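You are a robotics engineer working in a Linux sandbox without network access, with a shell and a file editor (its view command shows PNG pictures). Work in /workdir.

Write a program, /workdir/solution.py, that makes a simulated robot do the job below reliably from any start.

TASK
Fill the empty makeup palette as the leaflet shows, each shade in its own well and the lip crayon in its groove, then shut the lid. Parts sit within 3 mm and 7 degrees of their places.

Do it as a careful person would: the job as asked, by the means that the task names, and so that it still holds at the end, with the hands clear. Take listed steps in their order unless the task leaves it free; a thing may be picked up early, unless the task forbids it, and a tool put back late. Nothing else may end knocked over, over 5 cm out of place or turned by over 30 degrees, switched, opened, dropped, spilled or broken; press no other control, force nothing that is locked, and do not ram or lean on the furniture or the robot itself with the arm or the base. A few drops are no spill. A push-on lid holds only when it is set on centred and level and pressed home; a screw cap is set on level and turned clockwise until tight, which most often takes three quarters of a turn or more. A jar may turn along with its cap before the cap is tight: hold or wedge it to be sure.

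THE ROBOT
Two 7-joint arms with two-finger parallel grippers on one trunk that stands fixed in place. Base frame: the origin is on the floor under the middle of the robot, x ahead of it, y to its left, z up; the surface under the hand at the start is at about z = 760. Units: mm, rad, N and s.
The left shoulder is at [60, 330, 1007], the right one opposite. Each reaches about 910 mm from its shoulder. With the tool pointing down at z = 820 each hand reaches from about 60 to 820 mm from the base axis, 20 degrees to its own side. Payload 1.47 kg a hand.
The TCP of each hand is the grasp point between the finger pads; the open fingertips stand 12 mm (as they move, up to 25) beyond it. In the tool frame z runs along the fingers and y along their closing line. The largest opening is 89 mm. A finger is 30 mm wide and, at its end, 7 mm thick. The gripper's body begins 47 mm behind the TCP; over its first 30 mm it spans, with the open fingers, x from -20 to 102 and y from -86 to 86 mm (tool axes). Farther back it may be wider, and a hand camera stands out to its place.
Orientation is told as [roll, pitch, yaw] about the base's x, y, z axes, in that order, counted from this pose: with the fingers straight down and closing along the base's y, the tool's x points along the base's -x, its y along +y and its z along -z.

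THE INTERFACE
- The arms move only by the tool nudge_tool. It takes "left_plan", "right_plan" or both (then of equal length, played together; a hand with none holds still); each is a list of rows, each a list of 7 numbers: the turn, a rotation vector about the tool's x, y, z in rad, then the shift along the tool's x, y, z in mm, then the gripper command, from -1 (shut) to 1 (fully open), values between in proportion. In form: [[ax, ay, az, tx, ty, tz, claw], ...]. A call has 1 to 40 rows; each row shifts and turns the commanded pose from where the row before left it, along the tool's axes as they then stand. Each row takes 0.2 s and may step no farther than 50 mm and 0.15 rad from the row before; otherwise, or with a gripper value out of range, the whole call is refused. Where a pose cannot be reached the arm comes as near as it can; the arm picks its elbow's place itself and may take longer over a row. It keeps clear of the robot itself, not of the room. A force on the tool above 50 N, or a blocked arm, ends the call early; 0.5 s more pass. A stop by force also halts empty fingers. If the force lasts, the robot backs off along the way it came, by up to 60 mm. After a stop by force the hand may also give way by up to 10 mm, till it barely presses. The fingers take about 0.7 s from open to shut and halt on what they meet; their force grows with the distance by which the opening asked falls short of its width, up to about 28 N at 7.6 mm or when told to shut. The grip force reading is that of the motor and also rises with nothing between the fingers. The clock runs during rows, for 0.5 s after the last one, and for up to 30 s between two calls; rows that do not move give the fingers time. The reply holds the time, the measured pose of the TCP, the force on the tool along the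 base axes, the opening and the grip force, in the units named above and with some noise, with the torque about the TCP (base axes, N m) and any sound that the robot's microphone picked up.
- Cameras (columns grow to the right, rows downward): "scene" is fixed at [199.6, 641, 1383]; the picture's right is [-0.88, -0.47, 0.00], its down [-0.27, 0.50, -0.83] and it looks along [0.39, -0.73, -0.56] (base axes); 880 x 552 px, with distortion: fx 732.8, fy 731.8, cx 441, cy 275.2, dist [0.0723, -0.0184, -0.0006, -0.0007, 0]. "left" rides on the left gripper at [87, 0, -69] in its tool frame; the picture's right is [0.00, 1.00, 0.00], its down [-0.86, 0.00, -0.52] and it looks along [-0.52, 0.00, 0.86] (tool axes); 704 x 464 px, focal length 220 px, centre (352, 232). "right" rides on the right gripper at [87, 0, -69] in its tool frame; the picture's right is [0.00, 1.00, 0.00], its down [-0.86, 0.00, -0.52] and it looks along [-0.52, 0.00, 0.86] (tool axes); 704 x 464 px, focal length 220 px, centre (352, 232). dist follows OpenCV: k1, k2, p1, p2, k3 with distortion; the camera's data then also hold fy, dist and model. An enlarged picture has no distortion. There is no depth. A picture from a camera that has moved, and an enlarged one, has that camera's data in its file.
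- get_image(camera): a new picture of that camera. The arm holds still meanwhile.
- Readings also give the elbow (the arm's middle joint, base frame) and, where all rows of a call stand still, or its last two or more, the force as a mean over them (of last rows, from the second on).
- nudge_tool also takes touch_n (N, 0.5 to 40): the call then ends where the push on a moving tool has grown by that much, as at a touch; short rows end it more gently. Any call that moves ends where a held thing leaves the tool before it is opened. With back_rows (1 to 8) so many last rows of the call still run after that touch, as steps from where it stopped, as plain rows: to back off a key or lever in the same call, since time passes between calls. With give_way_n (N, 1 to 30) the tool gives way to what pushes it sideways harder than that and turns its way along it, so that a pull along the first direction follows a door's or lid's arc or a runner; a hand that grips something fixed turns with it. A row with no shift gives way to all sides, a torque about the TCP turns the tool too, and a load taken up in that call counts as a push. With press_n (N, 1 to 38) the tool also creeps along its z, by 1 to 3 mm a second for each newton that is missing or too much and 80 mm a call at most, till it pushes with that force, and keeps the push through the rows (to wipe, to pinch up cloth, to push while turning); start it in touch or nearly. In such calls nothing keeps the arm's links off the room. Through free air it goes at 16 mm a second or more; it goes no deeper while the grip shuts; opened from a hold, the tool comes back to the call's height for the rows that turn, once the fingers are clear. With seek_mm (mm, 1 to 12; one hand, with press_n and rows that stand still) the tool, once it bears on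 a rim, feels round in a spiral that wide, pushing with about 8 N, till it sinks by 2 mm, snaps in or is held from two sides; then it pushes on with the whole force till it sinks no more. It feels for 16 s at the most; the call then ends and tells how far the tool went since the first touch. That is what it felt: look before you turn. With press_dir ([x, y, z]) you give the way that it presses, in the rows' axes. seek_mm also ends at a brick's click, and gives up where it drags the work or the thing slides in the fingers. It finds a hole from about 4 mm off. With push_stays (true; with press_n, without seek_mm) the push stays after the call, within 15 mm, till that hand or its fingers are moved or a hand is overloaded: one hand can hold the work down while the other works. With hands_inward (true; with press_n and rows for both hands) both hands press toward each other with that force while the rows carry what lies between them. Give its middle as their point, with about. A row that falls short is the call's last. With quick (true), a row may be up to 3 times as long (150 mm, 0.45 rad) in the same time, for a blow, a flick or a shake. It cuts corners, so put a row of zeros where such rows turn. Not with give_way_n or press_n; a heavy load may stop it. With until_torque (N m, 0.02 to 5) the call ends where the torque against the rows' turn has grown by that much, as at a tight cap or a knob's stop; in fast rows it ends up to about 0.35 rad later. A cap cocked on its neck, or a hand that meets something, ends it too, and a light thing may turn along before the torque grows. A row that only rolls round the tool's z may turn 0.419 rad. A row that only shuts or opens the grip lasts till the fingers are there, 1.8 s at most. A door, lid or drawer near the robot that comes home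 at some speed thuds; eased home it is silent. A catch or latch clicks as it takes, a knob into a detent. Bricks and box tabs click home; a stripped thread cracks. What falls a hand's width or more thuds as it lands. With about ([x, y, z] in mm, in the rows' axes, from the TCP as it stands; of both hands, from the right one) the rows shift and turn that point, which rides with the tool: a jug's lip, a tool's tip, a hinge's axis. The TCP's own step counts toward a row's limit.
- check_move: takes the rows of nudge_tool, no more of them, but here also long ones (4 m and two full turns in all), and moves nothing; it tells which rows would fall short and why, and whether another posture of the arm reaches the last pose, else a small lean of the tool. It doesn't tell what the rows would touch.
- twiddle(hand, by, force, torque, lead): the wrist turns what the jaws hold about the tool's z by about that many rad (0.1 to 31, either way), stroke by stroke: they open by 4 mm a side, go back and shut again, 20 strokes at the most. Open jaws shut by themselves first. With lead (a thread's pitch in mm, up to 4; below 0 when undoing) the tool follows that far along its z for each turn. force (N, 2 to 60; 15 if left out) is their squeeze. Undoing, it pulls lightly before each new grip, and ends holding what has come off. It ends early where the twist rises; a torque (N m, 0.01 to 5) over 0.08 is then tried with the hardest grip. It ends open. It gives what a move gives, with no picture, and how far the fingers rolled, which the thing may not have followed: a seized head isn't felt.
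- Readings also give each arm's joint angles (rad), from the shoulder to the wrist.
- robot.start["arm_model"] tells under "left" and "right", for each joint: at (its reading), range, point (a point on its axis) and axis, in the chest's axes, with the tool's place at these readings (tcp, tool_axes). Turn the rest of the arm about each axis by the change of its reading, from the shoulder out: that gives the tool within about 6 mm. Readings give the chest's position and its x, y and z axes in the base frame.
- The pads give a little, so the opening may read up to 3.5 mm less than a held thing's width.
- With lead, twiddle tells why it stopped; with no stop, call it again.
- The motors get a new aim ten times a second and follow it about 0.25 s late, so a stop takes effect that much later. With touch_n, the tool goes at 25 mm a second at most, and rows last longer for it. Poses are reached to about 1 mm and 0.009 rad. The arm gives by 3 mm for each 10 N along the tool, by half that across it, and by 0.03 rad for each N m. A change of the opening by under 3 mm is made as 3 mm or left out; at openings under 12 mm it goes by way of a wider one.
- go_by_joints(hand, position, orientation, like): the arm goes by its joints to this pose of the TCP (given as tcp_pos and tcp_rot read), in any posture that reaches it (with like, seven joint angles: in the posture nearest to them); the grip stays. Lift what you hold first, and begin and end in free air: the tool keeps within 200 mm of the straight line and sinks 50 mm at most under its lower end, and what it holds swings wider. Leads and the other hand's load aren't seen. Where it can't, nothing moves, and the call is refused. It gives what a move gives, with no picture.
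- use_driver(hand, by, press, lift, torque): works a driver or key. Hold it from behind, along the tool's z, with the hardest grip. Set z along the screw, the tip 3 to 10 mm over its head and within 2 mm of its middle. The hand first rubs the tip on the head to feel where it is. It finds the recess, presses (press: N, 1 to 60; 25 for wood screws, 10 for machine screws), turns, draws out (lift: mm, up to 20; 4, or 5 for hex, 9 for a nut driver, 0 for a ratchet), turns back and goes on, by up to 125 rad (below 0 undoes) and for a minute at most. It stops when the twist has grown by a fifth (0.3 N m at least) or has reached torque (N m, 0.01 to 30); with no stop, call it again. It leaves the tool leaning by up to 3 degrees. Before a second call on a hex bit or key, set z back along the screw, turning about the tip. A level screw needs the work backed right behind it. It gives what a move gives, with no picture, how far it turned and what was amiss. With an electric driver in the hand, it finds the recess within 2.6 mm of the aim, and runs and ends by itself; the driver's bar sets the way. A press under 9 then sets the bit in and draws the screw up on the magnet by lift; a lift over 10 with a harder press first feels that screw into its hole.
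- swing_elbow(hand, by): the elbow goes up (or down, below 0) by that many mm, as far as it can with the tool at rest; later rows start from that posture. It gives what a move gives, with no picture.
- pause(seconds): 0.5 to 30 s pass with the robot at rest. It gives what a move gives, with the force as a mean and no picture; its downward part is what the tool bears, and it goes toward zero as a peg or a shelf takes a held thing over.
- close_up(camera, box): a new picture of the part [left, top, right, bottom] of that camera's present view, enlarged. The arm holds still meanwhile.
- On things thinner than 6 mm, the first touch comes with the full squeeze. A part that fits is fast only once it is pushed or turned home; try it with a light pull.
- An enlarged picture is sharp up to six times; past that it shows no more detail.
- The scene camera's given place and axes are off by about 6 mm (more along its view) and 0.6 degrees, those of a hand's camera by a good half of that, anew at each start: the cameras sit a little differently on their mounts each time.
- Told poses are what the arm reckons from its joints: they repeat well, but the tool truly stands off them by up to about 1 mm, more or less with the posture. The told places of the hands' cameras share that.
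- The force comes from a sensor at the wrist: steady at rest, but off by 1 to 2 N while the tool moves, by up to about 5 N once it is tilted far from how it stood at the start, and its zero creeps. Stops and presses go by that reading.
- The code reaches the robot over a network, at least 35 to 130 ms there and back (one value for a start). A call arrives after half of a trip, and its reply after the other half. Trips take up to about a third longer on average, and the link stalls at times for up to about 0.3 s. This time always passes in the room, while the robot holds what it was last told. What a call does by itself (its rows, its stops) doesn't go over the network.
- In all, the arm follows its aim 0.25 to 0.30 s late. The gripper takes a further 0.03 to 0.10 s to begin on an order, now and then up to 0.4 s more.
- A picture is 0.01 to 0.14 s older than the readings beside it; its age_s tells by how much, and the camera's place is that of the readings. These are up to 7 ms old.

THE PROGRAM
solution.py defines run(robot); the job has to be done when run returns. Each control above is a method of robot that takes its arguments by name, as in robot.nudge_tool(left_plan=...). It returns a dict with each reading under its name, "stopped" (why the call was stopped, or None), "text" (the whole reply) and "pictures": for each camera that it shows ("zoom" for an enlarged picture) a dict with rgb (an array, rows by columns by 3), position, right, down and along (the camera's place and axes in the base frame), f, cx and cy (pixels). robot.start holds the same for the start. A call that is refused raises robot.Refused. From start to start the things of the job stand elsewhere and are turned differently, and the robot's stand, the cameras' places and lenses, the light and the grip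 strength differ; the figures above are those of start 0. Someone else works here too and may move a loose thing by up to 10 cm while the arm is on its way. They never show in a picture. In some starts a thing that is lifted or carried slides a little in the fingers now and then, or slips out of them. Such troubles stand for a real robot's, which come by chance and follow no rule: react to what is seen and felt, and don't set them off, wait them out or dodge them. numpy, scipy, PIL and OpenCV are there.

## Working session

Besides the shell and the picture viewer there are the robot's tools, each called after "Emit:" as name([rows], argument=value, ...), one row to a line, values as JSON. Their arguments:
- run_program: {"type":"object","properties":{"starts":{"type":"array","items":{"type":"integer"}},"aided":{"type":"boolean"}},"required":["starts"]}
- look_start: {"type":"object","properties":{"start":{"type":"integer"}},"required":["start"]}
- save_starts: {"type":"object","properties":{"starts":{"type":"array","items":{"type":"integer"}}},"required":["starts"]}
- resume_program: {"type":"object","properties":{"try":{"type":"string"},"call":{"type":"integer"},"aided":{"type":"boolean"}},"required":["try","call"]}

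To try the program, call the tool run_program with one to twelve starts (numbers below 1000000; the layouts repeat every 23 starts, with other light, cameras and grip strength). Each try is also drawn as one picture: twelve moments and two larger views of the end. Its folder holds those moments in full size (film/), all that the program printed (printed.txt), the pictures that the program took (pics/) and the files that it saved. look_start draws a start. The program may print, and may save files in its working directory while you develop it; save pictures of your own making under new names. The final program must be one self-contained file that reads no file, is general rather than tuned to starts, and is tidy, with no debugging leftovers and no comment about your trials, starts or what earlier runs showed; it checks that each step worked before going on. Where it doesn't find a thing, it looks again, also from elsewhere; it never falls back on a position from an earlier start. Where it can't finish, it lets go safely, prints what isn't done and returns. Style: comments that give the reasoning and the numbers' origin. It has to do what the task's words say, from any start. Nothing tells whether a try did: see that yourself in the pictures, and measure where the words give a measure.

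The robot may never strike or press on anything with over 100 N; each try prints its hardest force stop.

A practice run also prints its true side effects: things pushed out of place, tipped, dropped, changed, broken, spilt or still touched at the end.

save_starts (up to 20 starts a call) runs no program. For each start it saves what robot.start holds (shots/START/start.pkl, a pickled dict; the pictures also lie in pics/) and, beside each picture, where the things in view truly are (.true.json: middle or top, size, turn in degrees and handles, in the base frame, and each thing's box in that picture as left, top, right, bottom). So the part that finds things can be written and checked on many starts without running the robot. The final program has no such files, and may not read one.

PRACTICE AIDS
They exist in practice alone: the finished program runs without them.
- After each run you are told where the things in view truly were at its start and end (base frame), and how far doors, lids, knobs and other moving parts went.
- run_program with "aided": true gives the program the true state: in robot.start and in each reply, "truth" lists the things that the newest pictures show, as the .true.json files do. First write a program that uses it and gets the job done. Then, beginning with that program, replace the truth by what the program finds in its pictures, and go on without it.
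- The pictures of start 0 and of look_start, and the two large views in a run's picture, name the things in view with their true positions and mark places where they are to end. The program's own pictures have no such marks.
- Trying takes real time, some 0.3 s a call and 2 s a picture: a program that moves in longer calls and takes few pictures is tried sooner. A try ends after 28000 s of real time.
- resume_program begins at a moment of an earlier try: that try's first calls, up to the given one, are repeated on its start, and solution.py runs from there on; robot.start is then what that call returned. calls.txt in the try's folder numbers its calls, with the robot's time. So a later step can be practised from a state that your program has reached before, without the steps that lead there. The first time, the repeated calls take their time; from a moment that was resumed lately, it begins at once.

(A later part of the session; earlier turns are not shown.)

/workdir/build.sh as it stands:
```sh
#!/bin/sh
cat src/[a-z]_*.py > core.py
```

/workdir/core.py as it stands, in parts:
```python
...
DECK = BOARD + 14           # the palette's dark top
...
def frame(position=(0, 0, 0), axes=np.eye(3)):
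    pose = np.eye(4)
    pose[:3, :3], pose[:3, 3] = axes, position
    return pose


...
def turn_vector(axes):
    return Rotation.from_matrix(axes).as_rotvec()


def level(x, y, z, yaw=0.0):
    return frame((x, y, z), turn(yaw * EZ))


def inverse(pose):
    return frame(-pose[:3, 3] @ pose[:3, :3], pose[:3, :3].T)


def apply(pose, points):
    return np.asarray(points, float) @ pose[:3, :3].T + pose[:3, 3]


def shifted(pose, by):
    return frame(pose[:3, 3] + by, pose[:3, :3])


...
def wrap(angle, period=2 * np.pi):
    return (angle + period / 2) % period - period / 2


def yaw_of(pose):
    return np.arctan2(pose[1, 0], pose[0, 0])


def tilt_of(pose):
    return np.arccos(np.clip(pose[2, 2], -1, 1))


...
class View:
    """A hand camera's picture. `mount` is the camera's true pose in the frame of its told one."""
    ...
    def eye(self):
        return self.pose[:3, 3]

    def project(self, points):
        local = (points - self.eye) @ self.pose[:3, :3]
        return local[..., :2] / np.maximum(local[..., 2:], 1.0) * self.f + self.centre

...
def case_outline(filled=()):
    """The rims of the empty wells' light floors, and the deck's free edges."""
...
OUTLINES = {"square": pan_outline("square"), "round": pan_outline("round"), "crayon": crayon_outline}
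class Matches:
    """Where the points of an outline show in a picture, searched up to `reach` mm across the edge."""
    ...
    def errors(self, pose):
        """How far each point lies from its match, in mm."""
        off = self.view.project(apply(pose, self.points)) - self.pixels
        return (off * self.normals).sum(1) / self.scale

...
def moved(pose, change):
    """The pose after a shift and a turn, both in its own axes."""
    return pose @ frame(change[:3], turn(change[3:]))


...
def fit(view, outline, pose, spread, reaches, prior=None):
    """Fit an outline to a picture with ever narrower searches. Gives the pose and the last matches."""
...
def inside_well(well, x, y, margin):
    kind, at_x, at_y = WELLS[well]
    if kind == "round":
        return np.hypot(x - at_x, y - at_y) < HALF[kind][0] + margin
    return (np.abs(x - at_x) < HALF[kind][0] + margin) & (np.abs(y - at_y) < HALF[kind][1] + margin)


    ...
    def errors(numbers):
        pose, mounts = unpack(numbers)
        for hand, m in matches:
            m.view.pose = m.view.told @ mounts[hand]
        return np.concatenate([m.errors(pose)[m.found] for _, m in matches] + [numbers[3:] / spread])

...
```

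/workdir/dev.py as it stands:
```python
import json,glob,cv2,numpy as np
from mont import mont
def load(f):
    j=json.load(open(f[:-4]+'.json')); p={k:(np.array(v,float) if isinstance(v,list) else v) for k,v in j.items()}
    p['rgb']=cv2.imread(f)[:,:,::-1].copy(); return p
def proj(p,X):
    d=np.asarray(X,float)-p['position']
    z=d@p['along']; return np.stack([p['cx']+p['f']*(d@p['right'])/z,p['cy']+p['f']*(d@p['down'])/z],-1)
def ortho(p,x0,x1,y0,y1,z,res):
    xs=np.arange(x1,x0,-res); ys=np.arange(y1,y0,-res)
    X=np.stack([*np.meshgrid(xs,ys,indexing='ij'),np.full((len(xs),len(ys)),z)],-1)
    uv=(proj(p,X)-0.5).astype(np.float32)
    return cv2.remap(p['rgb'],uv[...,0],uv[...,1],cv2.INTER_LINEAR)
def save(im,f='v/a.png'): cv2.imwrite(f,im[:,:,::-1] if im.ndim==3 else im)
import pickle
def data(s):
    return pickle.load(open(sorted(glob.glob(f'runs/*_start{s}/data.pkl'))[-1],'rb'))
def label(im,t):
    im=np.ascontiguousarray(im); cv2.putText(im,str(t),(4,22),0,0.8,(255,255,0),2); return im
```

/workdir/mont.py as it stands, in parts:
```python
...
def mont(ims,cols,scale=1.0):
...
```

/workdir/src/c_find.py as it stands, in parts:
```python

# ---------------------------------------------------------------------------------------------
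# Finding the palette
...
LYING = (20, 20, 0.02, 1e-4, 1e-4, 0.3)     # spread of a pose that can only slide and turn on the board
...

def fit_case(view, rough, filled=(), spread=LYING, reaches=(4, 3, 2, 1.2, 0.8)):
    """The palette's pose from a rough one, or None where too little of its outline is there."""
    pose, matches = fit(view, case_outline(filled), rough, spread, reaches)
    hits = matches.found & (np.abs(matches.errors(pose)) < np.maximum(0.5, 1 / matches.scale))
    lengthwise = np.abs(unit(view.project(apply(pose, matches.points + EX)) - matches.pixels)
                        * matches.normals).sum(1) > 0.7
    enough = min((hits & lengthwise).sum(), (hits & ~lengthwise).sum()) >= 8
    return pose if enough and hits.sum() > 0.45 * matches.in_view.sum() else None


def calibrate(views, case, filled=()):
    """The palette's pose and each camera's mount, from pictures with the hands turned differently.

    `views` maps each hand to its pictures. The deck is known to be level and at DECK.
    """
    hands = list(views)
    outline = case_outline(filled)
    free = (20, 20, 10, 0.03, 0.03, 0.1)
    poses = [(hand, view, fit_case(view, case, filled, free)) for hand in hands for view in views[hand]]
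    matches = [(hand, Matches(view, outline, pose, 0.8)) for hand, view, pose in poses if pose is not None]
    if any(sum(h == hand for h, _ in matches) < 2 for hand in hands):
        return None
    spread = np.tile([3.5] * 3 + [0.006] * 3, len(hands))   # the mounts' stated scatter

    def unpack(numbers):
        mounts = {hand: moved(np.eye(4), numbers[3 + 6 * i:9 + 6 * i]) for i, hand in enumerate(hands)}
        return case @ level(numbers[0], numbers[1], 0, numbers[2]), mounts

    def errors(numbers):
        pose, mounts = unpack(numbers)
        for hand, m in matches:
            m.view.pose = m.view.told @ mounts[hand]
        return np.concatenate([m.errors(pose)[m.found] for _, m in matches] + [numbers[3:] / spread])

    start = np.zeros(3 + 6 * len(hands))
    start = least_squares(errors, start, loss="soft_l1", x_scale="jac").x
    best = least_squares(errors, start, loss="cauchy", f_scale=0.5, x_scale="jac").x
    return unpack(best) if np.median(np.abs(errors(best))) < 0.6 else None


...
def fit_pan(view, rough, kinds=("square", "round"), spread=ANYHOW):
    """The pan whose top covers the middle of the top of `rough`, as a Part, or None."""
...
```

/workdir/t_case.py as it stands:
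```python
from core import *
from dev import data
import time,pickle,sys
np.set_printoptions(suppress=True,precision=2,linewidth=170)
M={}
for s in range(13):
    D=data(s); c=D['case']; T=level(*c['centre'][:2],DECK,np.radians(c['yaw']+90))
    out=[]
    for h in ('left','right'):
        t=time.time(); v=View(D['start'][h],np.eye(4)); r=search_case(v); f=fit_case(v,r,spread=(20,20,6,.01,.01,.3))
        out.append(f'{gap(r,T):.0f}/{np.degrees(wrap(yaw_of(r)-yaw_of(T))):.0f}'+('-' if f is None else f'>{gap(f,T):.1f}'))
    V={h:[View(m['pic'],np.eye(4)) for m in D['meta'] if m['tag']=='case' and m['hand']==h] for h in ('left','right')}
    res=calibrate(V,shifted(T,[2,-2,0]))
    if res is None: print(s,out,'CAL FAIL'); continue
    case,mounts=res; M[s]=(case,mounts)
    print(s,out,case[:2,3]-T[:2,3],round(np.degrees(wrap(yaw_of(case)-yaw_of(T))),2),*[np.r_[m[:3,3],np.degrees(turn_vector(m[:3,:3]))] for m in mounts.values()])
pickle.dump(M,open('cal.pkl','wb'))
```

View /workdir/start0/pics/000_scene.png

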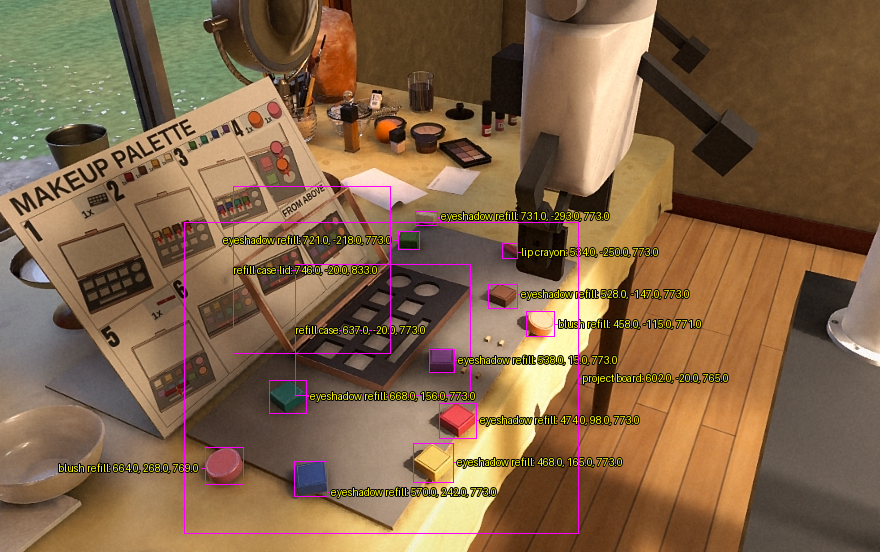

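```bash
cd /workdir && cat mont.py show.py geofit.py; ls runs; python -c "
from dev import *
D=data(0)
print(D['case']); print(D['parts'][0])
for m in D['meta']: print(m['tag'],m['hand'],m['pic']['rgb'].shape,round(m['pic']['f']),m['tcp'][0])
ims=[m['pic']['rgb'][::-1,::-1] for s in (0,5) for m in data(s)['meta'] if m['tag']=='case']
save(np.vstack([np.hstack(ims[i:i+2]) for i in range(0,len(ims),2)])[::1,::1])
"; nproc
```

```text
import cv2,numpy as np,sys
def mont(ims,cols,scale=1.0):
    ims=[cv2.resize(i,None,fx=scale,fy=scale,interpolation=cv2.INTER_AREA if scale<1 else cv2.INTER_CUBIC) for i in ims]
    h=max(i.shape[0] for i in ims); w=max(i.shape[1] for i in ims)
    rows=(len(ims)+cols-1)//cols
    out=np.zeros((rows*h,cols*w,3),np.uint8)
    for k,i in enumerate(ims):
        if i.ndim==2: i=cv2.cvtColor(i,cv2.COLOR_GRAY2BGR)
        out[(k//cols)*h:(k//cols)*h+i.shape[0],(k%cols)*w:(k%cols)*w+i.shape[1]]=i
    return out
import sys,glob
from mont import *
d=sorted(glob.glob('runs/'+sys.argv[1]+'*'))[-1]
fs=[f for f in sorted(glob.glob(d+'/pics/*.png')) if '/000_' not in f]
if len(sys.argv)>2: fs=[f for f in fs if str(int(f.split('/')[-1].split('_')[0])) in sys.argv[2].split(',')]
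ims=[]
for f in fs:
    i=cv2.imread(f)
    if 'scene' not in f: i=i[::-1,::-1].copy()
    cv2.putText(i,f.split('/')[-1],(5,20),0,0.6,(0,255,255),2); ims.append(i)
cv2.imwrite('v/a.png',mont(ims,int(sys.argv[3]) if len(sys.argv)>3 else 2,float(sys.argv[4]) if len(sys.argv)>4 else 1))
from dev import *
from scipy.optimize import least_squares
from scipy.ndimage import map_coordinates
from scipy.spatial.transform import Rotation as Rot
fs=sorted(glob.glob('runs/005_start0/pics/*zoom.png'))
P=[load(f) for f in fs]
for p in P: p['L']=cv2.GaussianBlur(np.log(p['rgb'].astype(np.float32).mean(2)+10),(0,0),0.8)
names='w0 w1 w2 t0 t1 t2 x y yaw half rad depth v0 pitch vr ub uf ug vg gl gw'.split()
x0=np.array([0,0,0,0,0,-3,637,-20,0,15.6,18.6,6,88,42,-84.5,34,-12,-46,25,48.1,7.6],float)
def cam(p,x):
    R=np.column_stack([p['right'],p['down'],p['along']]); return p['position']+R@x[3:6],R@Rot.from_rotvec(x[:3]).as_matrix()
def pr(p,x,X):
    c,R=cam(p,x); d=(X-c)@R; return d[:,:2]/d[:,2:]*p['f']+[p['cx']-.5,p['cy']-.5]
def model(x):
    g=dict(zip(names,x)); pts=[];ns=[];floor=[]
    def rect(cu,cv,a,b,inner=1,n=7):
        for s in(-1,1):
            for t in np.linspace(-.6,.6,n) if inner>0 else np.linspace(-.9,.9,n):
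                if inner>0 or s<0: pts.append([cu+s*a,cv+t*b]);ns.append([-s*inner,0]);floor.append(inner>0)
                pts.append([cu+t*a,cv+s*b]);ns.append([0,-s*inner]);floor.append(inner>0)
    for u in(g['ub'],g['uf']):
        for k in range(4): rect(u,g['v0']-k*g['pitch'],g['half'],g['half'])
        for a in np.arange(0,6.28,.2):
            d=np.array([np.cos(a),np.sin(a)]); pts.append([u,g['vr']]+g['rad']*d);ns.append(-d);floor.append(True)
    rect(g['ug'],g['vg'],g['gw'],g['gl'],n=12)
    rect(0,0,63.5,115.5,-1,25)
    Rz=Rot.from_euler('z',g['yaw']).as_matrix()
    pts=np.c_[pts,np.zeros(len(pts))]@Rz.T+[g['x'],g['y'],780]; ns=np.c_[ns,np.zeros(len(ns))]@Rz.T
    return pts,ns,np.array(floor),g['depth']
x=x0.copy()
for it,w in enumerate([2.5,2,1.5,1,.8,.8,.6,.6]):
    obs=[]
    for p in P:
        X,N,fl,dp=model(x); c,_=cam(p,x)
        low=fl&(((c-X)*N).sum(1)>0); X=X-np.outer(low,[0,0,dp])
        a=pr(p,x,X); t=pr(p,x,X+np.cross(N,[0,0,1]))-a; n=np.c_[-t[:,1],t[:,0]]; n/=np.linalg.norm(n,axis=1)[:,None]
        s=((pr(p,x,X+N)-a)*n).sum(1); n*=np.sign(s)[:,None]; s=abs(s)
        o=np.linspace(-1,1,41)[None]*(w*s)[:,None]
        f=lambda o:map_coordinates(p['L'],[a[:,1:]+o*n[:,1:],a[:,:1]+o*n[:,:1]],order=1,cval=np.nan)
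        gr=f(o+.7)-f(o-.7); ok=~np.isnan(gr).any(1); gr=np.nan_to_num(gr); k=gr.argmax(1); i=np.arange(len(k))
        ok&=(gr[i,k]>.08)&(k>0)&(k<40)
        obs.append((ok,low,a+o[i,k][:,None]*n,n,s))
    free=np.arange(9) if it<3 else np.arange(len(x))
    def res(z,sep=False):
        y=x.copy(); y[free]=z; X,N,fl,dp=model(y); r=[]
        for p,(ok,low,q,n,s) in zip(P,obs): r.append((((pr(p,y,X-np.outer(low,[0,0,dp]))-q)*n).sum(1)/s)[ok])
        return r if sep else np.concatenate(r)
    r=least_squares(res,x[free],loss='cauchy',f_scale=.3,x_scale='jac'); x[free]=r.x
    print([(len(a),round(np.median(abs(a)),2)) for a in res(r.x,1)])
print(dict(zip(names,np.round(x,4).tolist())))
003_start0
004_start0
005_start0
006_start0
007_start0
008_start2
009_start0
009_start1
010_start10
010_start11
010_start12
010_start2
010_start3
010_start4
010_start5
010_start6
010_start7
010_start8
010_start9
{'name': 'refill case', 'centre': [637.0, -20.0, 773.0], 'size': [232.0, 128.0, 14.0], 'yaw': -90.0, 'tilt': 0, 'foot_top_z': [766.0, 780.0]}
{'name': 'eyeshadow refill', 'centre': [731.0, -293.0, 773.0], 'size': [30.0, 30.0, 14.0], 'yaw': -73.0, 'tilt': 20, 'foot_top_z': [759.0, 786.0]}
survey right (464, 704, 3) 330 [ 568.1 -210.9 1000.1]
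survey right (464, 704, 3) 330 [616.8 -59.7 999.8]
case right (464, 704, 3) 484 [616.8 -59.7 999.8]
leaflet right (464, 704, 3) 396 [ 616.7  -39.6 1039.6]
panel right (464, 704, 3) 1099 [ 616.7  -39.6 1039.6]
case right (464, 704, 3) 374 [637.  -29.2 950.1]
part right (464, 704, 3) 881 [ 731.7 -292.2  835.9]
part right (464, 704, 3) 881 [ 528.2 -147.3  835.6]
part right (464, 704, 3) 881 [ 720.4 -217.2  941.4]
part right (464, 704, 3) 881 [ 458.4 -115.7  834.8]
part right (464, 704, 3) 441 [ 534.6 -249.7  835. ]
survey left (464, 704, 3) 330 [ 567.   169.9 1000.6]
survey left (464, 704, 3) 330 [617.3  21.  999.9]
case left (464, 704, 3) 484 [617.3  21.  999.9]
case left (464, 704, 3) 375 [637.4  -9.6 949.7]
part left (464, 704, 3) 881 [468.3 165.6 834.9]
part left (464, 704, 3) 881 [474.1  97.8 836.1]
part left (464, 704, 3) 881 [538.2  15.4 835.2]
part left (464, 704, 3) 881 [570.3 242.7 836. ]
part left (464, 704, 3) 881 [667.8 156.3 940.8]
part left (464, 704, 3) 881 [663.7 267.2 835.2]
2
```

View /workdir/v/a.png

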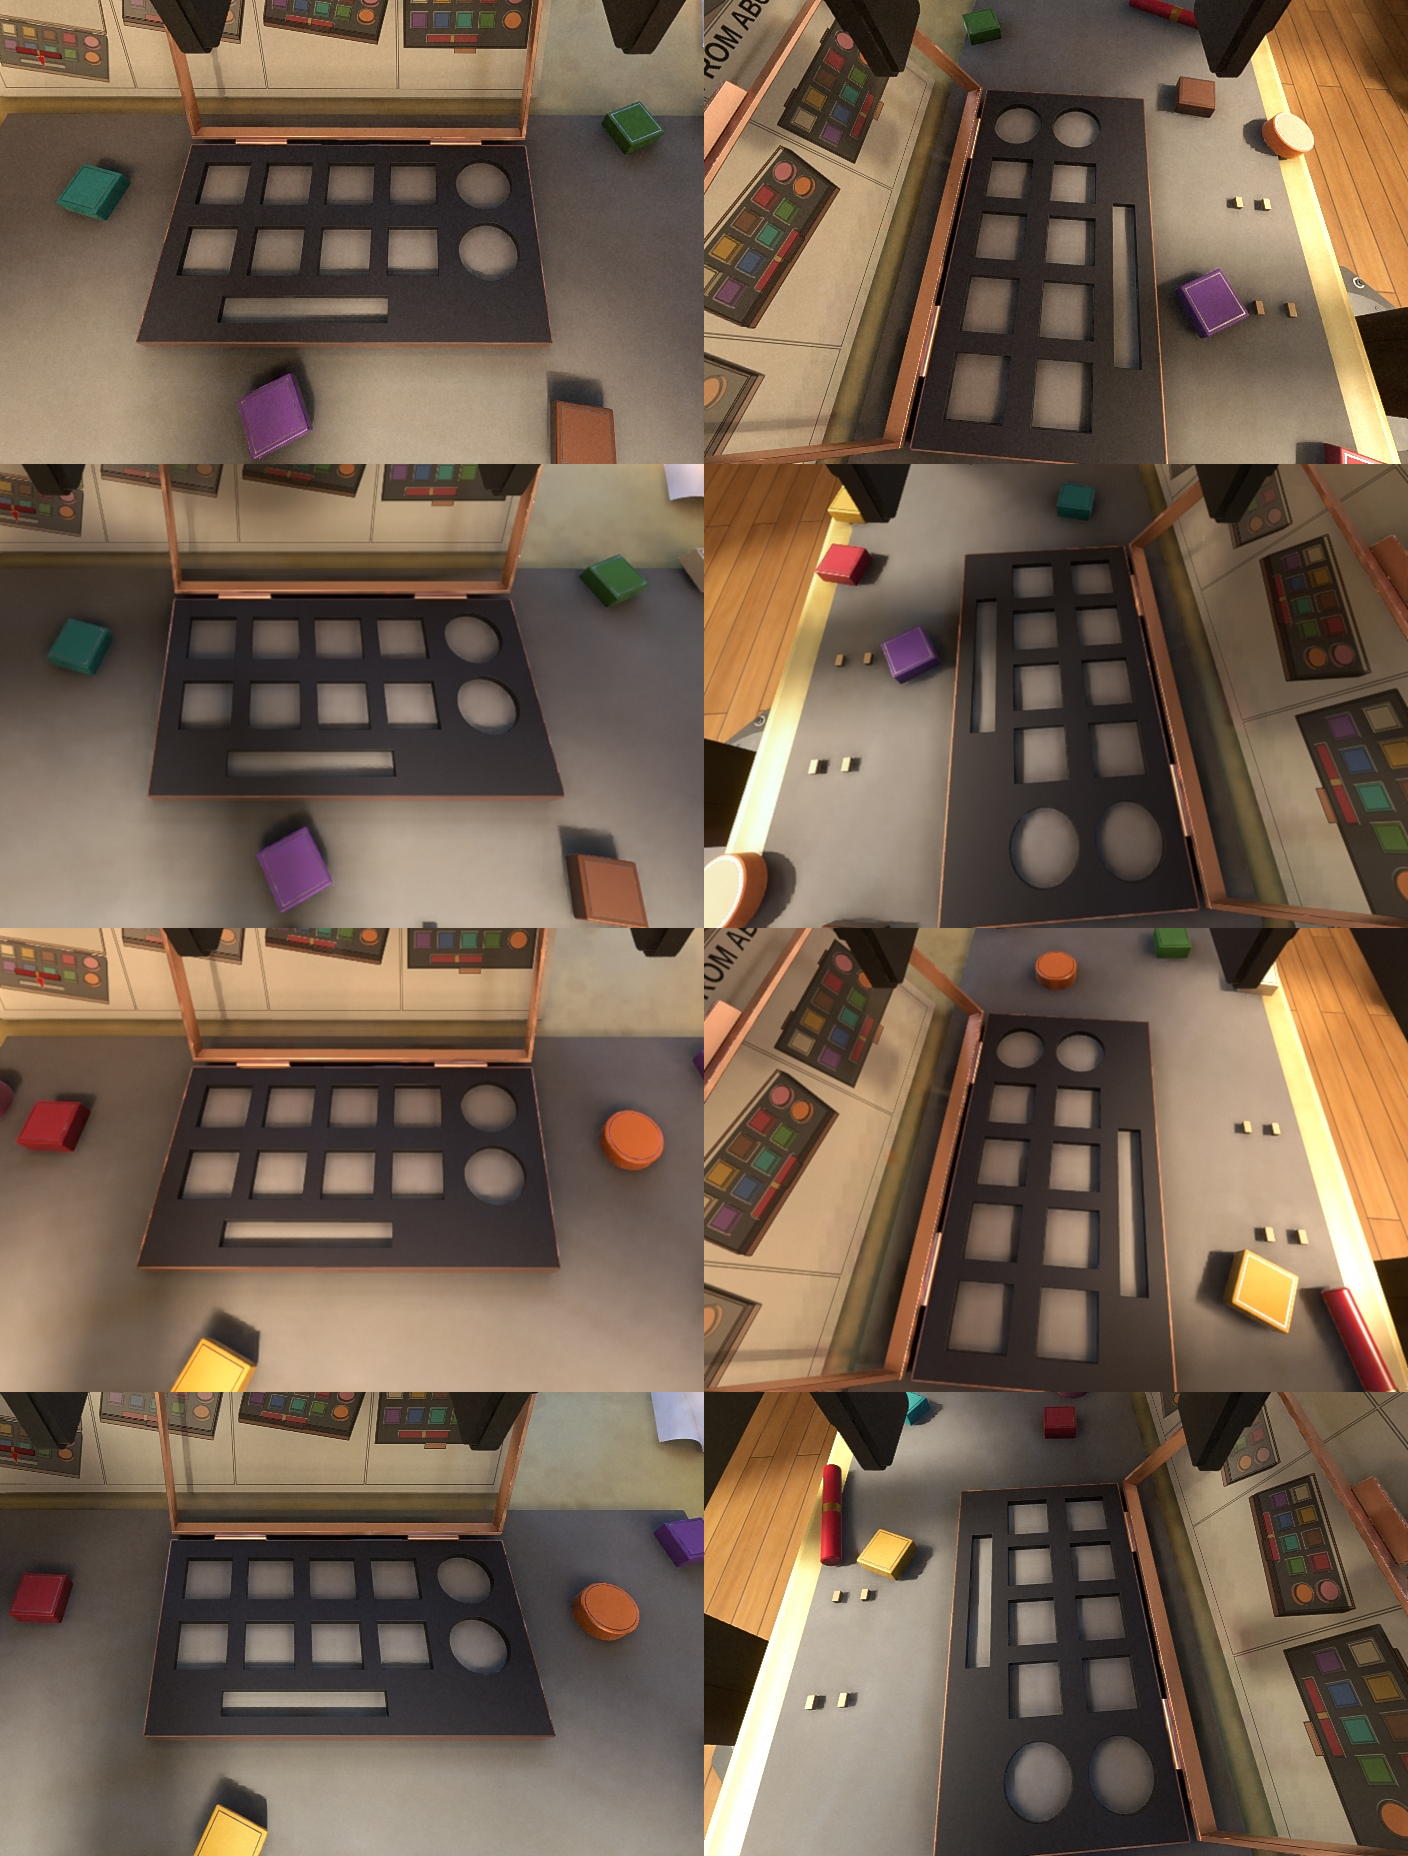

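```bash
cd /workdir && cat >> dev.py <<'E'
def overlay(view,matches,pose,k=2):
    im=cv2.resize(view.rgb.astype(np.uint8),None,fx=k,fy=k,interpolation=cv2.INTER_CUBIC)
    from core import apply
    p=view.project(apply(pose,matches.points))
    for a,b,f in zip(p,matches.pixels,matches.found):
        if not np.isfinite(a).all() or abs(a).max()>5000: continue
        cv2.circle(im,tuple(np.round((a+.5)*k-.5).astype(int).tolist()),1,(0,255,0) if f else (255,0,255),-1)
        if f: cv2.circle(im,tuple(np.round((b+.5)*k-.5).astype(int).tolist()),1,(255,255,0),-1)
    return im[::-1,::-1].copy()
E
./build.sh; cat > t1.py <<'E'
from core import *
from dev import *
np.set_printoptions(suppress=True,precision=2,linewidth=170)
ims=[]
for s in range(13):
    D=data(s); c=D['case']; T=level(*c['centre'][:2],DECK,np.radians(c['yaw']+90))
    for m in D['meta']:
        if m['tag']!='case': continue
        v=View(m['pic'],np.eye(4))
        pose,mt=fit(v,case_outline(),T,(20,20,10,.03,.03,.1),(4,3,2,1.2,.8))
        e=mt.errors(pose)[mt.found]; d=inverse(T)@pose
        print(s,m['hand'],mt.found.sum(),len(mt.found),np.median(abs(e)).round(2),d[:3,3],np.degrees(turn_vector(d[:3,:3])))
        if s==5: ims.append(overlay(v,mt,pose,1))
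save(mont(ims,2))
E
python t1.py
```

```text
0 right 368 385 0.13 [ 0.06  0.41 -3.65] [0.37 0.39 0.13]
0 right 356 385 0.16 [ 0.66 -0.98 -4.18] [-0.25  0.24  0.07]
0 left 377 385 0.13 [ 4.17 -1.21  1.57] [-0.28 -0.33 -0.13]
0 left 373 385 0.14 [0.41 2.5  0.78] [0.77 0.62 0.03]
1 right 370 385 0.11 [ 2.23  1.71 -3.57] [0.15 0.19 0.25]
1 right 359 385 0.16 [ 0.41 -1.93 -3.23] [ 0.72 -0.29  0.17]
1 left 264 385 0.15 [-4.34  4.25 -3.88] [0.18 1.43 0.13]
1 left 382 385 0.16 [-4.38 -2.01 -1.18] [-0.11  0.21  0.23]
2 right 354 385 0.1 [-0.06 -0.78  0.23] [0.27 0.07 0.11]
2 right 353 385 0.13 [-2.4  -0.15 -0.21] [-0.45  0.47  0.09]
2 left 351 385 0.12 [ 2.41 -3.71 -2.39] [-0.58  0.17 -0.09]
2 left 211 385 0.27 [ 2.56  1.45 -1.69] [0.16 2.06 1.41]
3 right 378 385 0.11 [ 2.    2.63 -3.05] [0.48 0.34 0.22]
3 right 357 385 0.13 [ 2.07 -1.31 -3.55] [-0.06  0.29  0.18]
3 left 201 385 0.15 [ 3.55  1.29 -4.28] [-0.25  0.45 -0.01]
3 left 378 385 0.17 [ 0.22  7.01 -4.94] [0.89 0.57 0.16]
4 right 372 385 0.12 [-3.74 -0.49 -2.33] [ 0.15  0.02 -0.35]
4 right 380 385 0.16 [-1.18  3.24 -2.9 ] [ 0.38 -0.33 -0.43]
4 left 368 385 0.08 [4.77 3.04 3.96] [ 0.33  0.51 -0.56]
4 left 380 385 0.13 [-1.04  3.92  5.29] [-0.6   0.11 -0.31]
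5 right 351 385 0.11 [ 0.56 -2.74  3.28] [ 0.17  0.45 -0.09]
5 right 342 385 0.13 [-2.27 -1.26  2.78] [-0.31  0.42 -0.15]
5 left 357 385 0.13 [-0.77  3.62 -5.71] [ 0.12  0.51 -0.09]
5 left 373 385 0.16 [-2.78  0.2  -5.87] [-0.17  0.76  0.  ]
6 right 362 385 0.11 [ 0.92 -1.43 -4.07] [0.13 0.24 0.19]
6 right 349 385 0.13 [-0.41 -1.27 -4.26] [-0.38  0.38  0.11]
6 left 358 385 0.12 [ 0.85  0.76 -6.07] [ 0.12 -0.08 -0.1 ]
6 left 382 385 0.18 [ 0.53 -0.63 -6.49] [0.68 1.09 0.05]
7 right 359 385 0.13 [ 0.41 -3.42  1.07] [0.05 0.28 0.04]
7 right 359 385 0.15 [-2.66 -1.59  0.8 ] [-0.51  0.55 -0.03]
7 left 358 385 0.11 [ 3.26  0.14 -5.37] [-0.06 -0.1  -0.03]
7 left 382 385 0.19 [ 0.9   3.62 -5.57] [0.77 0.55 0.07]
8 right 339 385 0.15 [0.24 0.55 2.52] [ 0.16  0.52 -0.05]
8 right 354 385 0.21 [ 1.21 -0.93  1.63] [-0.15  0.58 -0.12]
8 left 355 385 0.15 [-0.55 -3.03 -0.76] [ 0.05  0.58 -0.09]
8 left 380 385 0.22 [ 1.75 -1.75 -1.43] [-0.17  0.95 -0.03]
9 right 357 385 0.16 [3.76 1.41 1.41] [ 0.07  0.5  -0.07]
9 right 376 385 0.21 [ 3.54 -3.1   0.93] [ 0.12  0.7  -0.1 ]
9 left 243 385 0.15 [-0.5   0.24 -3.47] [-0.42  0.57 -0.24]
9 left 367 385 0.22 [-0.78 -4.03 -3.05] [ 0.29  0.86 -0.19]
10 right 361 385 0.12 [-0.79 -1.09  1.58] [-0.23  0.2   0.04]
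10 right 366 385 0.16 [-0.64  0.23  0.67] [-0.59  0.78 -0.01]
10 left 369 385 0.14 [ 4.01 -0.77  0.52] [-0.14 -0.14 -0.11]
10 left 378 385 0.19 [1.85 3.63 0.05] [0.65 0.76 0.04]
11 right 357 385 0.12 [ 2.62 -1.17  0.82] [-0.12 -0.04  0.29]
11 right 356 385 0.14 [ 0.83 -3.58  0.56] [-0.55  0.84  0.25]
11 left 352 385 0.13 [ 0.18  0.42 -2.52] [ 0.1   0.2  -0.33]
11 left 378 385 0.2 [-1.49 -0.28 -3.05] [ 0.25  0.57 -0.29]
12 right 351 385 0.1 [ 0.39 -3.21 -3.65] [-0.1   0.22 -0.01]
12 right 222 385 0.15 [ 1.74  1.37 -4.27] [-0.37  0.39  0.09]
12 left 353 385 0.12 [-0.29  0.5   1.09] [0.15 0.15 0.22]
12 left 379 385 0.17 [ 0.57 -0.07  1.01] [0.35 0.74 0.3 ]
```

```bash
cd /workdir && cat > t1.py <<'E'
from core import *
from dev import *
np.set_printoptions(suppress=True,precision=2,linewidth=170)
# residual by model point, true case pose, per-view free fit
acc={}
for s in range(13):
    D=data(s); c=D['case']; T=level(*c['centre'][:2],DECK,np.radians(c['yaw']+90))
    for m in D['meta']:
        if m['tag']!='case': continue
        v=View(m['pic'],np.eye(4))
        pose,mt=fit(v,case_outline(),T,(20,20,10,.03,.03,.1),(10,7,4,2,1.2,.8))
        e=mt.errors(pose); d=inverse(T)@pose
        if mt.found.sum()<330: print(s,m['hand'],mt.found.sum(),len(mt.found),np.median(abs(e)).round(2),d[:3,3],np.degrees(turn_vector(d[:3,:3])))
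        groups=case_outline()(apply(inverse(pose),v.eye)); across=np.vstack([g[2] for g in groups])
        for p,a,f,ee in zip(mt.points,across,mt.found,e):
            if not f: continue
            if abs(p[0])>63 or abs(p[1])>115: name='rim'
            else:
                w=[i for i in range(11) if inside_well(i,p[0],p[1],2)][0]; name=['back']*4+['front']*4+['rb','rf','groove']; name=name[w]
            k=(name,tuple(np.round(a[:2]).astype(int).tolist()) if abs(a).max()>.9 else 'diag',bool(p[2]<-1))
            acc.setdefault(k,[]).append(-ee)
for k in sorted(acc,key=str): print(k,len(acc[k]),np.median(acc[k]).round(2),np.std(acc[k]).round(2))
E
python t1.py
```

```text
('back', (-1, 0), False) 67 0.16 0.29
('back', (-1, 0), True) 1340 0.07 0.18
('back', (0, -1), False) 448 0.01 0.13
('back', (0, -1), True) 1008 0.06 0.18
('back', (0, 1), False) 738 0.05 0.16
('back', (0, 1), True) 713 0.07 0.23
('back', (1, 0), False) 1084 0.28 0.32
('back', (1, 0), True) 167 0.1 0.17
('front', (-1, 0), False) 213 0.08 0.26
('front', (-1, 0), True) 1232 0.04 0.15
('front', (0, -1), False) 440 -0.03 0.13
('front', (0, -1), True) 1008 0.05 0.16
('front', (0, 1), False) 742 -0.06 0.17
('front', (0, 1), True) 714 0.06 0.2
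('front', (1, 0), False) 503 0.68 0.34
('front', (1, 0), True) 783 0.54 0.38
('groove', (-1, 0), False) 716 0.05 0.19
('groove', (-1, 0), True) 528 0.07 0.09
('groove', (0, -1), False) 21 -0.23 0.15
('groove', (0, -1), True) 163 -0.21 0.24
('groove', (0, 1), False) 82 -0.31 0.17
('groove', (0, 1), True) 104 -0.31 0.16
('groove', (1, 0), False) 132 0.79 0.49
('groove', (1, 0), True) 719 0.34 0.32
('rb', 'diag', False) 176 0.17 0.3
('rb', 'diag', True) 223 0.09 0.24
('rb', (-1, 0), False) 21 0.37 0.29
('rb', (-1, 0), True) 225 0.06 0.15
('rb', (0, -1), False) 191 -0.01 0.18
('rb', (0, -1), True) 69 0.2 0.2
('rb', (0, 1), False) 8 0.85 0.23
('rb', (0, 1), True) 249 0.11 0.22
('rb', (1, 0), False) 196 0.25 0.33
('rb', (1, 0), True) 51 0.36 0.35
('rf', 'diag', False) 153 0.08 0.3
('rf', 'diag', True) 258 0.19 0.25
('rf', (-1, 0), False) 51 0.11 0.25
('rf', (-1, 0), True) 203 0.16 0.18
('rf', (0, -1), False) 191 -0.08 0.14
('rf', (0, -1), True) 69 0.2 0.14
('rf', (0, 1), False) 2 0.59 0.13
('rf', (0, 1), True) 258 0.15 0.21
('rf', (1, 0), False) 127 0.29 0.35
('rf', (1, 0), True) 123 0.19 0.32
('rim', (-1, 0), False) 1195 0.17 0.23
('rim', (0, -1), False) 643 0.23 0.27
('rim', (0, 1), False) 605 0.22 0.29
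```

```bash
cd /workdir && sed -i 's/reaches=(4, 3, 2, 1.2, 0.8)):\n    """The palette/X/' src/c_find.py && python - <<'E'
import re
s=open('/workdir/src/c_find.py').read()
s=s.replace("def fit_case(view, rough, filled=(), spread=LYING, reaches=(4, 3, 2, 1.2, 0.8)):","def fit_case(view, rough, filled=(), spread=LYING, reaches=(10, 7, 4, 2, 1.2, 0.8)):")
open('/workdir/src/c_find.py','w').write(s)
E
./build.sh; python t_case.py
```

```text
0 ['8/0>2.9', '5/0>1.0'] [ 0.06 -0.94] -0.16 [-0.95 -0.35 -0.37  0.72  0.19  0.2 ] [ 2.03  2.41 -3.49  0.09 -0.62  0.03]
1 ['6/1-', '5/1>0.8'] [-0.17 -0.91] 0.49 [ 1.5  -2.87 -2.71 -0.21  0.56 -0.09] [-1.51  4.6  -0.91  0.18  0.45  0.01]
2 ['3/0>5.1', '2/0>0.7'] [-0.19  0.68] -1.01 [ 3.68  1.34 -3.14  0.28 -0.06  1.08] [ 4.79  0.48 -0.16  0.23 -0.79  0.84]
3 ['5/0>8.0', '4/0>4.5'] [0.19 0.6 ] 0.08 [ 0.09 -0.14 -6.77  0.65 -0.11 -0.05] [ 0.11 -0.27 -4.06 -0.07 -0.39 -0.08]
4 ['80/-90-', '4/-2>4.7'] [ 0.18 -0.03] -0.83 [0.69 3.49 6.63 0.54 0.4  0.54] [-0.44  0.84 -3.69  0.49 -0.13  0.42]
5 ['10/0>3.3', '3/0>3.1'] [-0.07 -0.02] -0.31 [ 0.12 -0.07 -4.94 -0.66 -0.65 -0.02] [ 1.54 -3.25  2.14 -0.16  0.13  0.24]
6 ['10/0>1.1', '8/0>1.4'] [ 0.19 -0.38] 0.33 [ 1.26  3.36 -5.18  0.08 -0.34 -0.62] [-0.19  0.76 -3.9  -0.13  0.22 -0.08]
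7 ['3/0>3.0', '3/0>2.8'] [-0.44 -0.  ] -0.27 [ 4.88 -0.46 -6.01  0.02 -0.85 -0.07] [-0.7  -2.53  0.43 -0.15  0.59  0.52]
8 ['5/0>2.8', '1/0>2.6'] [ 0.18 -0.83] -0.36 [ 0.25 -0.02 -1.23 -0.28  0.2   0.41] [ 0.91 -0.15  1.44  0.2  -0.46  0.11]
9 ['8/0>4.9', '4/0>4.2'] [ 0.42 -0.53] 1.46 [-1.14  2.99 -0.83 -0.35  0.45 -1.66] [-7.26 -4.54 -0.75 -0.34  1.19 -1.16]
10 ['3/0>3.0', '3/0>1.1'] [ 0.06 -0.03] -0.32 [ 3.22 -2.69 -1.17  0.18 -0.45  0.11] [-0.45 -0.15  1.44  0.04  0.16  0.48]
11 ['5/0>0.1', '2/0>3.2'] [ 0.02 -1.34] 0.49 [-2.12 -0.1  -2.61 -0.16  0.24 -0.78] [-1.93 -0.97 -0.29  0.31  0.32 -0.05]
12 ['4/0>2.4', '6/0>3.8'] [0.67 1.03] -0.2 [ 0.55  0.93  1.54  0.15 -0.12  0.33] [ 3.66  4.38 -2.86  0.39  0.07  0.11]
```

```bash
cd /workdir && python - <<'E'
s=open('/workdir/src/c_find.py').read()
a=s.index("def calibrate("); b=s.index("# ------",a)
s=s[:a]+'''def calibrate(sightings, case):
    """The palette's pose and each camera's mount, from pictures with the hands placed and turned differently.

    `sightings` maps each hand to its pairs of (told camera pose, palette's pose in that camera's frame).
    The deck is known to be level and at DECK.
    """
    hands = list(sightings)
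    corners = np.array([(x, y, 0) for x in (-45, 45) for y in (-90, 90)])
    spread = np.tile([2.5] * 3 + [0.004] * 3, len(hands))   # the mounts' stated scatter, for each axis

    def unpack(numbers):
        mounts = {hand: moved(np.eye(4), numbers[3 + 6 * i:9 + 6 * i]) for i, hand in enumerate(hands)}
        return case @ level(numbers[0], numbers[1], 0, numbers[2]), mounts

    def errors(numbers):    # in mm, which is about how truly the arm knows its pose
        pose, mounts = unpack(numbers)
        return np.concatenate([(apply(told @ mounts[hand] @ seen, corners) - apply(pose, corners)).ravel()
                               for hand in hands for told, seen in sightings[hand]] + [numbers[3:] / spread])

    best = least_squares(errors, np.zeros(3 + 6 * len(hands)), loss="soft_l1", x_scale="jac")
    print(np.round(np.sqrt(np.mean(best.fun**2)),2),end=' ')
    return unpack(best.x)


'''+s[b:]
open('/workdir/src/c_find.py','w').write(s)
E
cat > t_case.py <<'E'
from core import *
from dev import data
import time,pickle,sys
np.set_printoptions(suppress=True,precision=2,linewidth=170)
M={}
for s in range(13):
    D=data(s); c=D['case']; T=level(*c['centre'][:2],DECK,np.radians(c['yaw']+90))
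    S={}
    for h in ('left','right'):
        S[h]=[]
        for m in D['meta']:
            if m['tag'] in('case','survey') and m['hand']==h:
                v=View(m['pic'],np.eye(4)); p=fit_case(v,T,(),(20,20,10,.03,.03,.1))
                if p is not None: S[h].append((v.told,inverse(v.told)@p))
    case,mounts=calibrate(S,shifted(T,[2,-2,0])); M[s]=(case,mounts)
    print(s,[len(x) for x in S.values()],case[:2,3]-T[:2,3],round(np.degrees(wrap(yaw_of(case)-yaw_of(T))),2),*[np.r_[m[:3,3],np.degrees(turn_vector(m[:3,:3]))] for m in mounts.values()])
pickle.dump(M,open('cal.pkl','wb'))
E
./build.sh; python t_case.py
```

```text
0.48 0 [4, 4] [-0.12 -0.88] -0.08 [-0.24 -1.94 -0.82  0.41  0.13  0.13] [-0.11  1.72 -3.66 -0.03 -0.25  0.01]
0.58 1 [4, 4] [-0.14 -0.56] 0.09 [ 2.61 -2.   -2.84 -0.08  0.3   0.17] [-0.32  3.97 -1.8   0.03  0.18  0.3 ]
0.53 2 [4, 4] [-0.26  0.56] -0.07 [ 3.48  0.33 -3.75  0.13  0.16  0.22] [ 2.28 -0.09 -0.41  0.03 -0.17  0.04]
0.58 3 [4, 4] [0.34 0.63] 0.03 [-0.22 -1.33 -7.43  0.37 -0.07  0.02] [-0.62 -0.19 -4.18 -0.06 -0.28  0.01]
0.55 4 [4, 4] [ 0.12 -0.42] -0.45 [1.89 1.64 5.94 0.2  0.27 0.17] [-2.12 -0.96 -4.17  0.09  0.21  0.12]
0.48 5 [4, 4] [-0.01  0.14] 0.0 [-2.93  2.12 -4.89 -0.25 -0.05 -0.11] [ 2.52 -2.18  1.99 -0.02  0.01 -0.06]
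0.52 6 [4, 4] [ 0.42 -0.08] 0.09 [-0.84  3.45 -5.34  0.01 -0.05 -0.17] [ 1.07  1.43 -4.2  -0.02 -0.    0.08]
0.53 7 [4, 4] [ 0.06 -0.02] -0.02 [ 0.06  0.53 -6.46  0.1  -0.01 -0.01] [ 3.05 -1.09  0.2  -0.01 -0.01  0.09]
0.46 8 [4, 4] [-0.08 -0.93] -0.05 [ 1.98  0.03 -1.26 -0.23 -0.01 -0.01] [-1.46 -1.39  1.47 -0.01 -0.01 -0.04]
0.49 9 [4, 4] [ 0.72 -0.15] -0.07 [-1.58  4.85 -0.45 -0.17  0.15 -0.08] [-2.06 -3.48 -0.82 -0.05  0.03  0.01]
0.45 10 [4, 4] [0.32 0.01] 0.01 [ 0.52 -2.17 -1.45  0.26  0.09 -0.03] [ 0.27 -0.05  1.41  0.    0.13  0.09]
0.46 11 [4, 4] [-0.01 -1.07] 0.0 [-1.65  0.81 -2.68 -0.07  0.05 -0.28] [-1.09 -1.92 -1.03  0.09  0.12  0.34]
0.43 12 [4, 4] [0.5  1.22] 0.05 [ 1.61  0.36  1.21  0.04 -0.26  0.13] [ 3.62  2.19 -3.4   0.01  0.17 -0.02]
```

```bash
cd /workdir && sed -i '/print(np.round(np.sqrt/d' src/c_find.py && ./build.sh && cat > t_pan.py <<'E'
from core import *
import core
from dev import *
import time
np.set_printoptions(suppress=True,precision=2,linewidth=170)
M=pickle.load(open('cal.pkl','rb'))
ims=[];R=[]
for s in range(13):
    D=data(s)
    for m in D['meta']:
        if m['tag']!='part' or 'crayon' in m['thing']['name']: continue
        t=m['thing']; v=View(m['pic'],M[s][1][m['hand']]); kind='round' if 'blush' in t['name'] else 'square'
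        t0=time.time(); p=fit_pan(v,frame(np.array(t['centre'])+[2,-2,0])); dt=time.time()-t0
        if p is None: print(s,t['centre'],t['tilt'],'NONE'); ims.append(label(m['pic']['rgb'][::-1,::-1],s)); continue
        d=p.pose[:3,3]-t['centre']; R.append([*d,np.degrees(tilt_of(p.pose))-t['tilt'],np.degrees(wrap(yaw_of(p.pose)-np.radians(t['yaw']),np.pi/2)) if kind=='square' else 0,p.quality,kind=='round',m['tcp'][0][2]])
        if p.kind!=kind or abs(d).max()>2.5 or abs(R[-1][3])>4: print(s,kind,p.kind,np.array(R[-1]),t['tilt'],round(dt,2)); ims.append(label(overlay(v,Matches(v,OUTLINES[p.kind],p.pose,.8),p.pose,1),s))
R=np.array(R)
for k in (0,1):
  for lo in (0,1):
    r=R[(R[:,6]==k)&((R[:,7]<900)==lo)]; print(k,lo,len(r),np.median(r,0),np.std(r,0))
save(mont(ims[:12],3,.66))
E
python t_pan.py
```

```text
0 [664.0, 268.0, 769.0] 9 NONE
1 [719.0, 168.0, 773.0] 0 NONE
2 [478.0, -176.0, 773.0] 0 NONE
2 [372.0, 73.0, 773.0] 0 NONE
2 [560.0, 366.0, 770.0] 11 NONE
3 [521.0, -211.0, 773.0] 0 NONE
3 [531.0, 174.0, 773.0] 0 NONE
4 [694.0, 177.0, 773.0] 0 NONE
6 [576.0, -398.0, 771.0] 15 NONE
6 [477.0, 141.0, 773.0] 0 NONE
7 [435.0, 175.0, 773.0] 0 NONE
8 [615.0, -356.0, 773.0] 0 NONE
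10 [434.0, -138.0, 773.0] 0 NONE
10 [518.0, 284.0, 773.0] 0 NONE
11 [480.0, -297.0, 773.0] 0 NONE
11 [505.0, 83.0, 773.0] 0 NONE
12 [628.0, -360.0, 767.0] 0 NONE
12 [677.0, 203.0, 772.0] 20 NONE
0 0 25 [  0.23  -0.27  -0.18   0.76   0.02   3.     0.   940.1 ] [0.45 0.77 0.56 0.62 0.45 0.01 0.   0.53]
0 1 76 [  0.63  -0.21   0.14   0.41  -0.02   3.     0.   835.3 ] [0.6  0.71 0.53 0.59 0.57 0.04 0.   0.57]
1 0 5 [  0.2    0.08  -0.67   0.19   0.     2.47   1.   940.3 ] [0.55 0.44 0.42 0.09 0.   0.24 0.   0.3 ]
1 1 6 [  1.34  -0.43  -0.67   0.31   0.     2.29   1.   835.2 ] [1.24 0.33 0.32 0.35 0.   0.39 0.   0.32]
```

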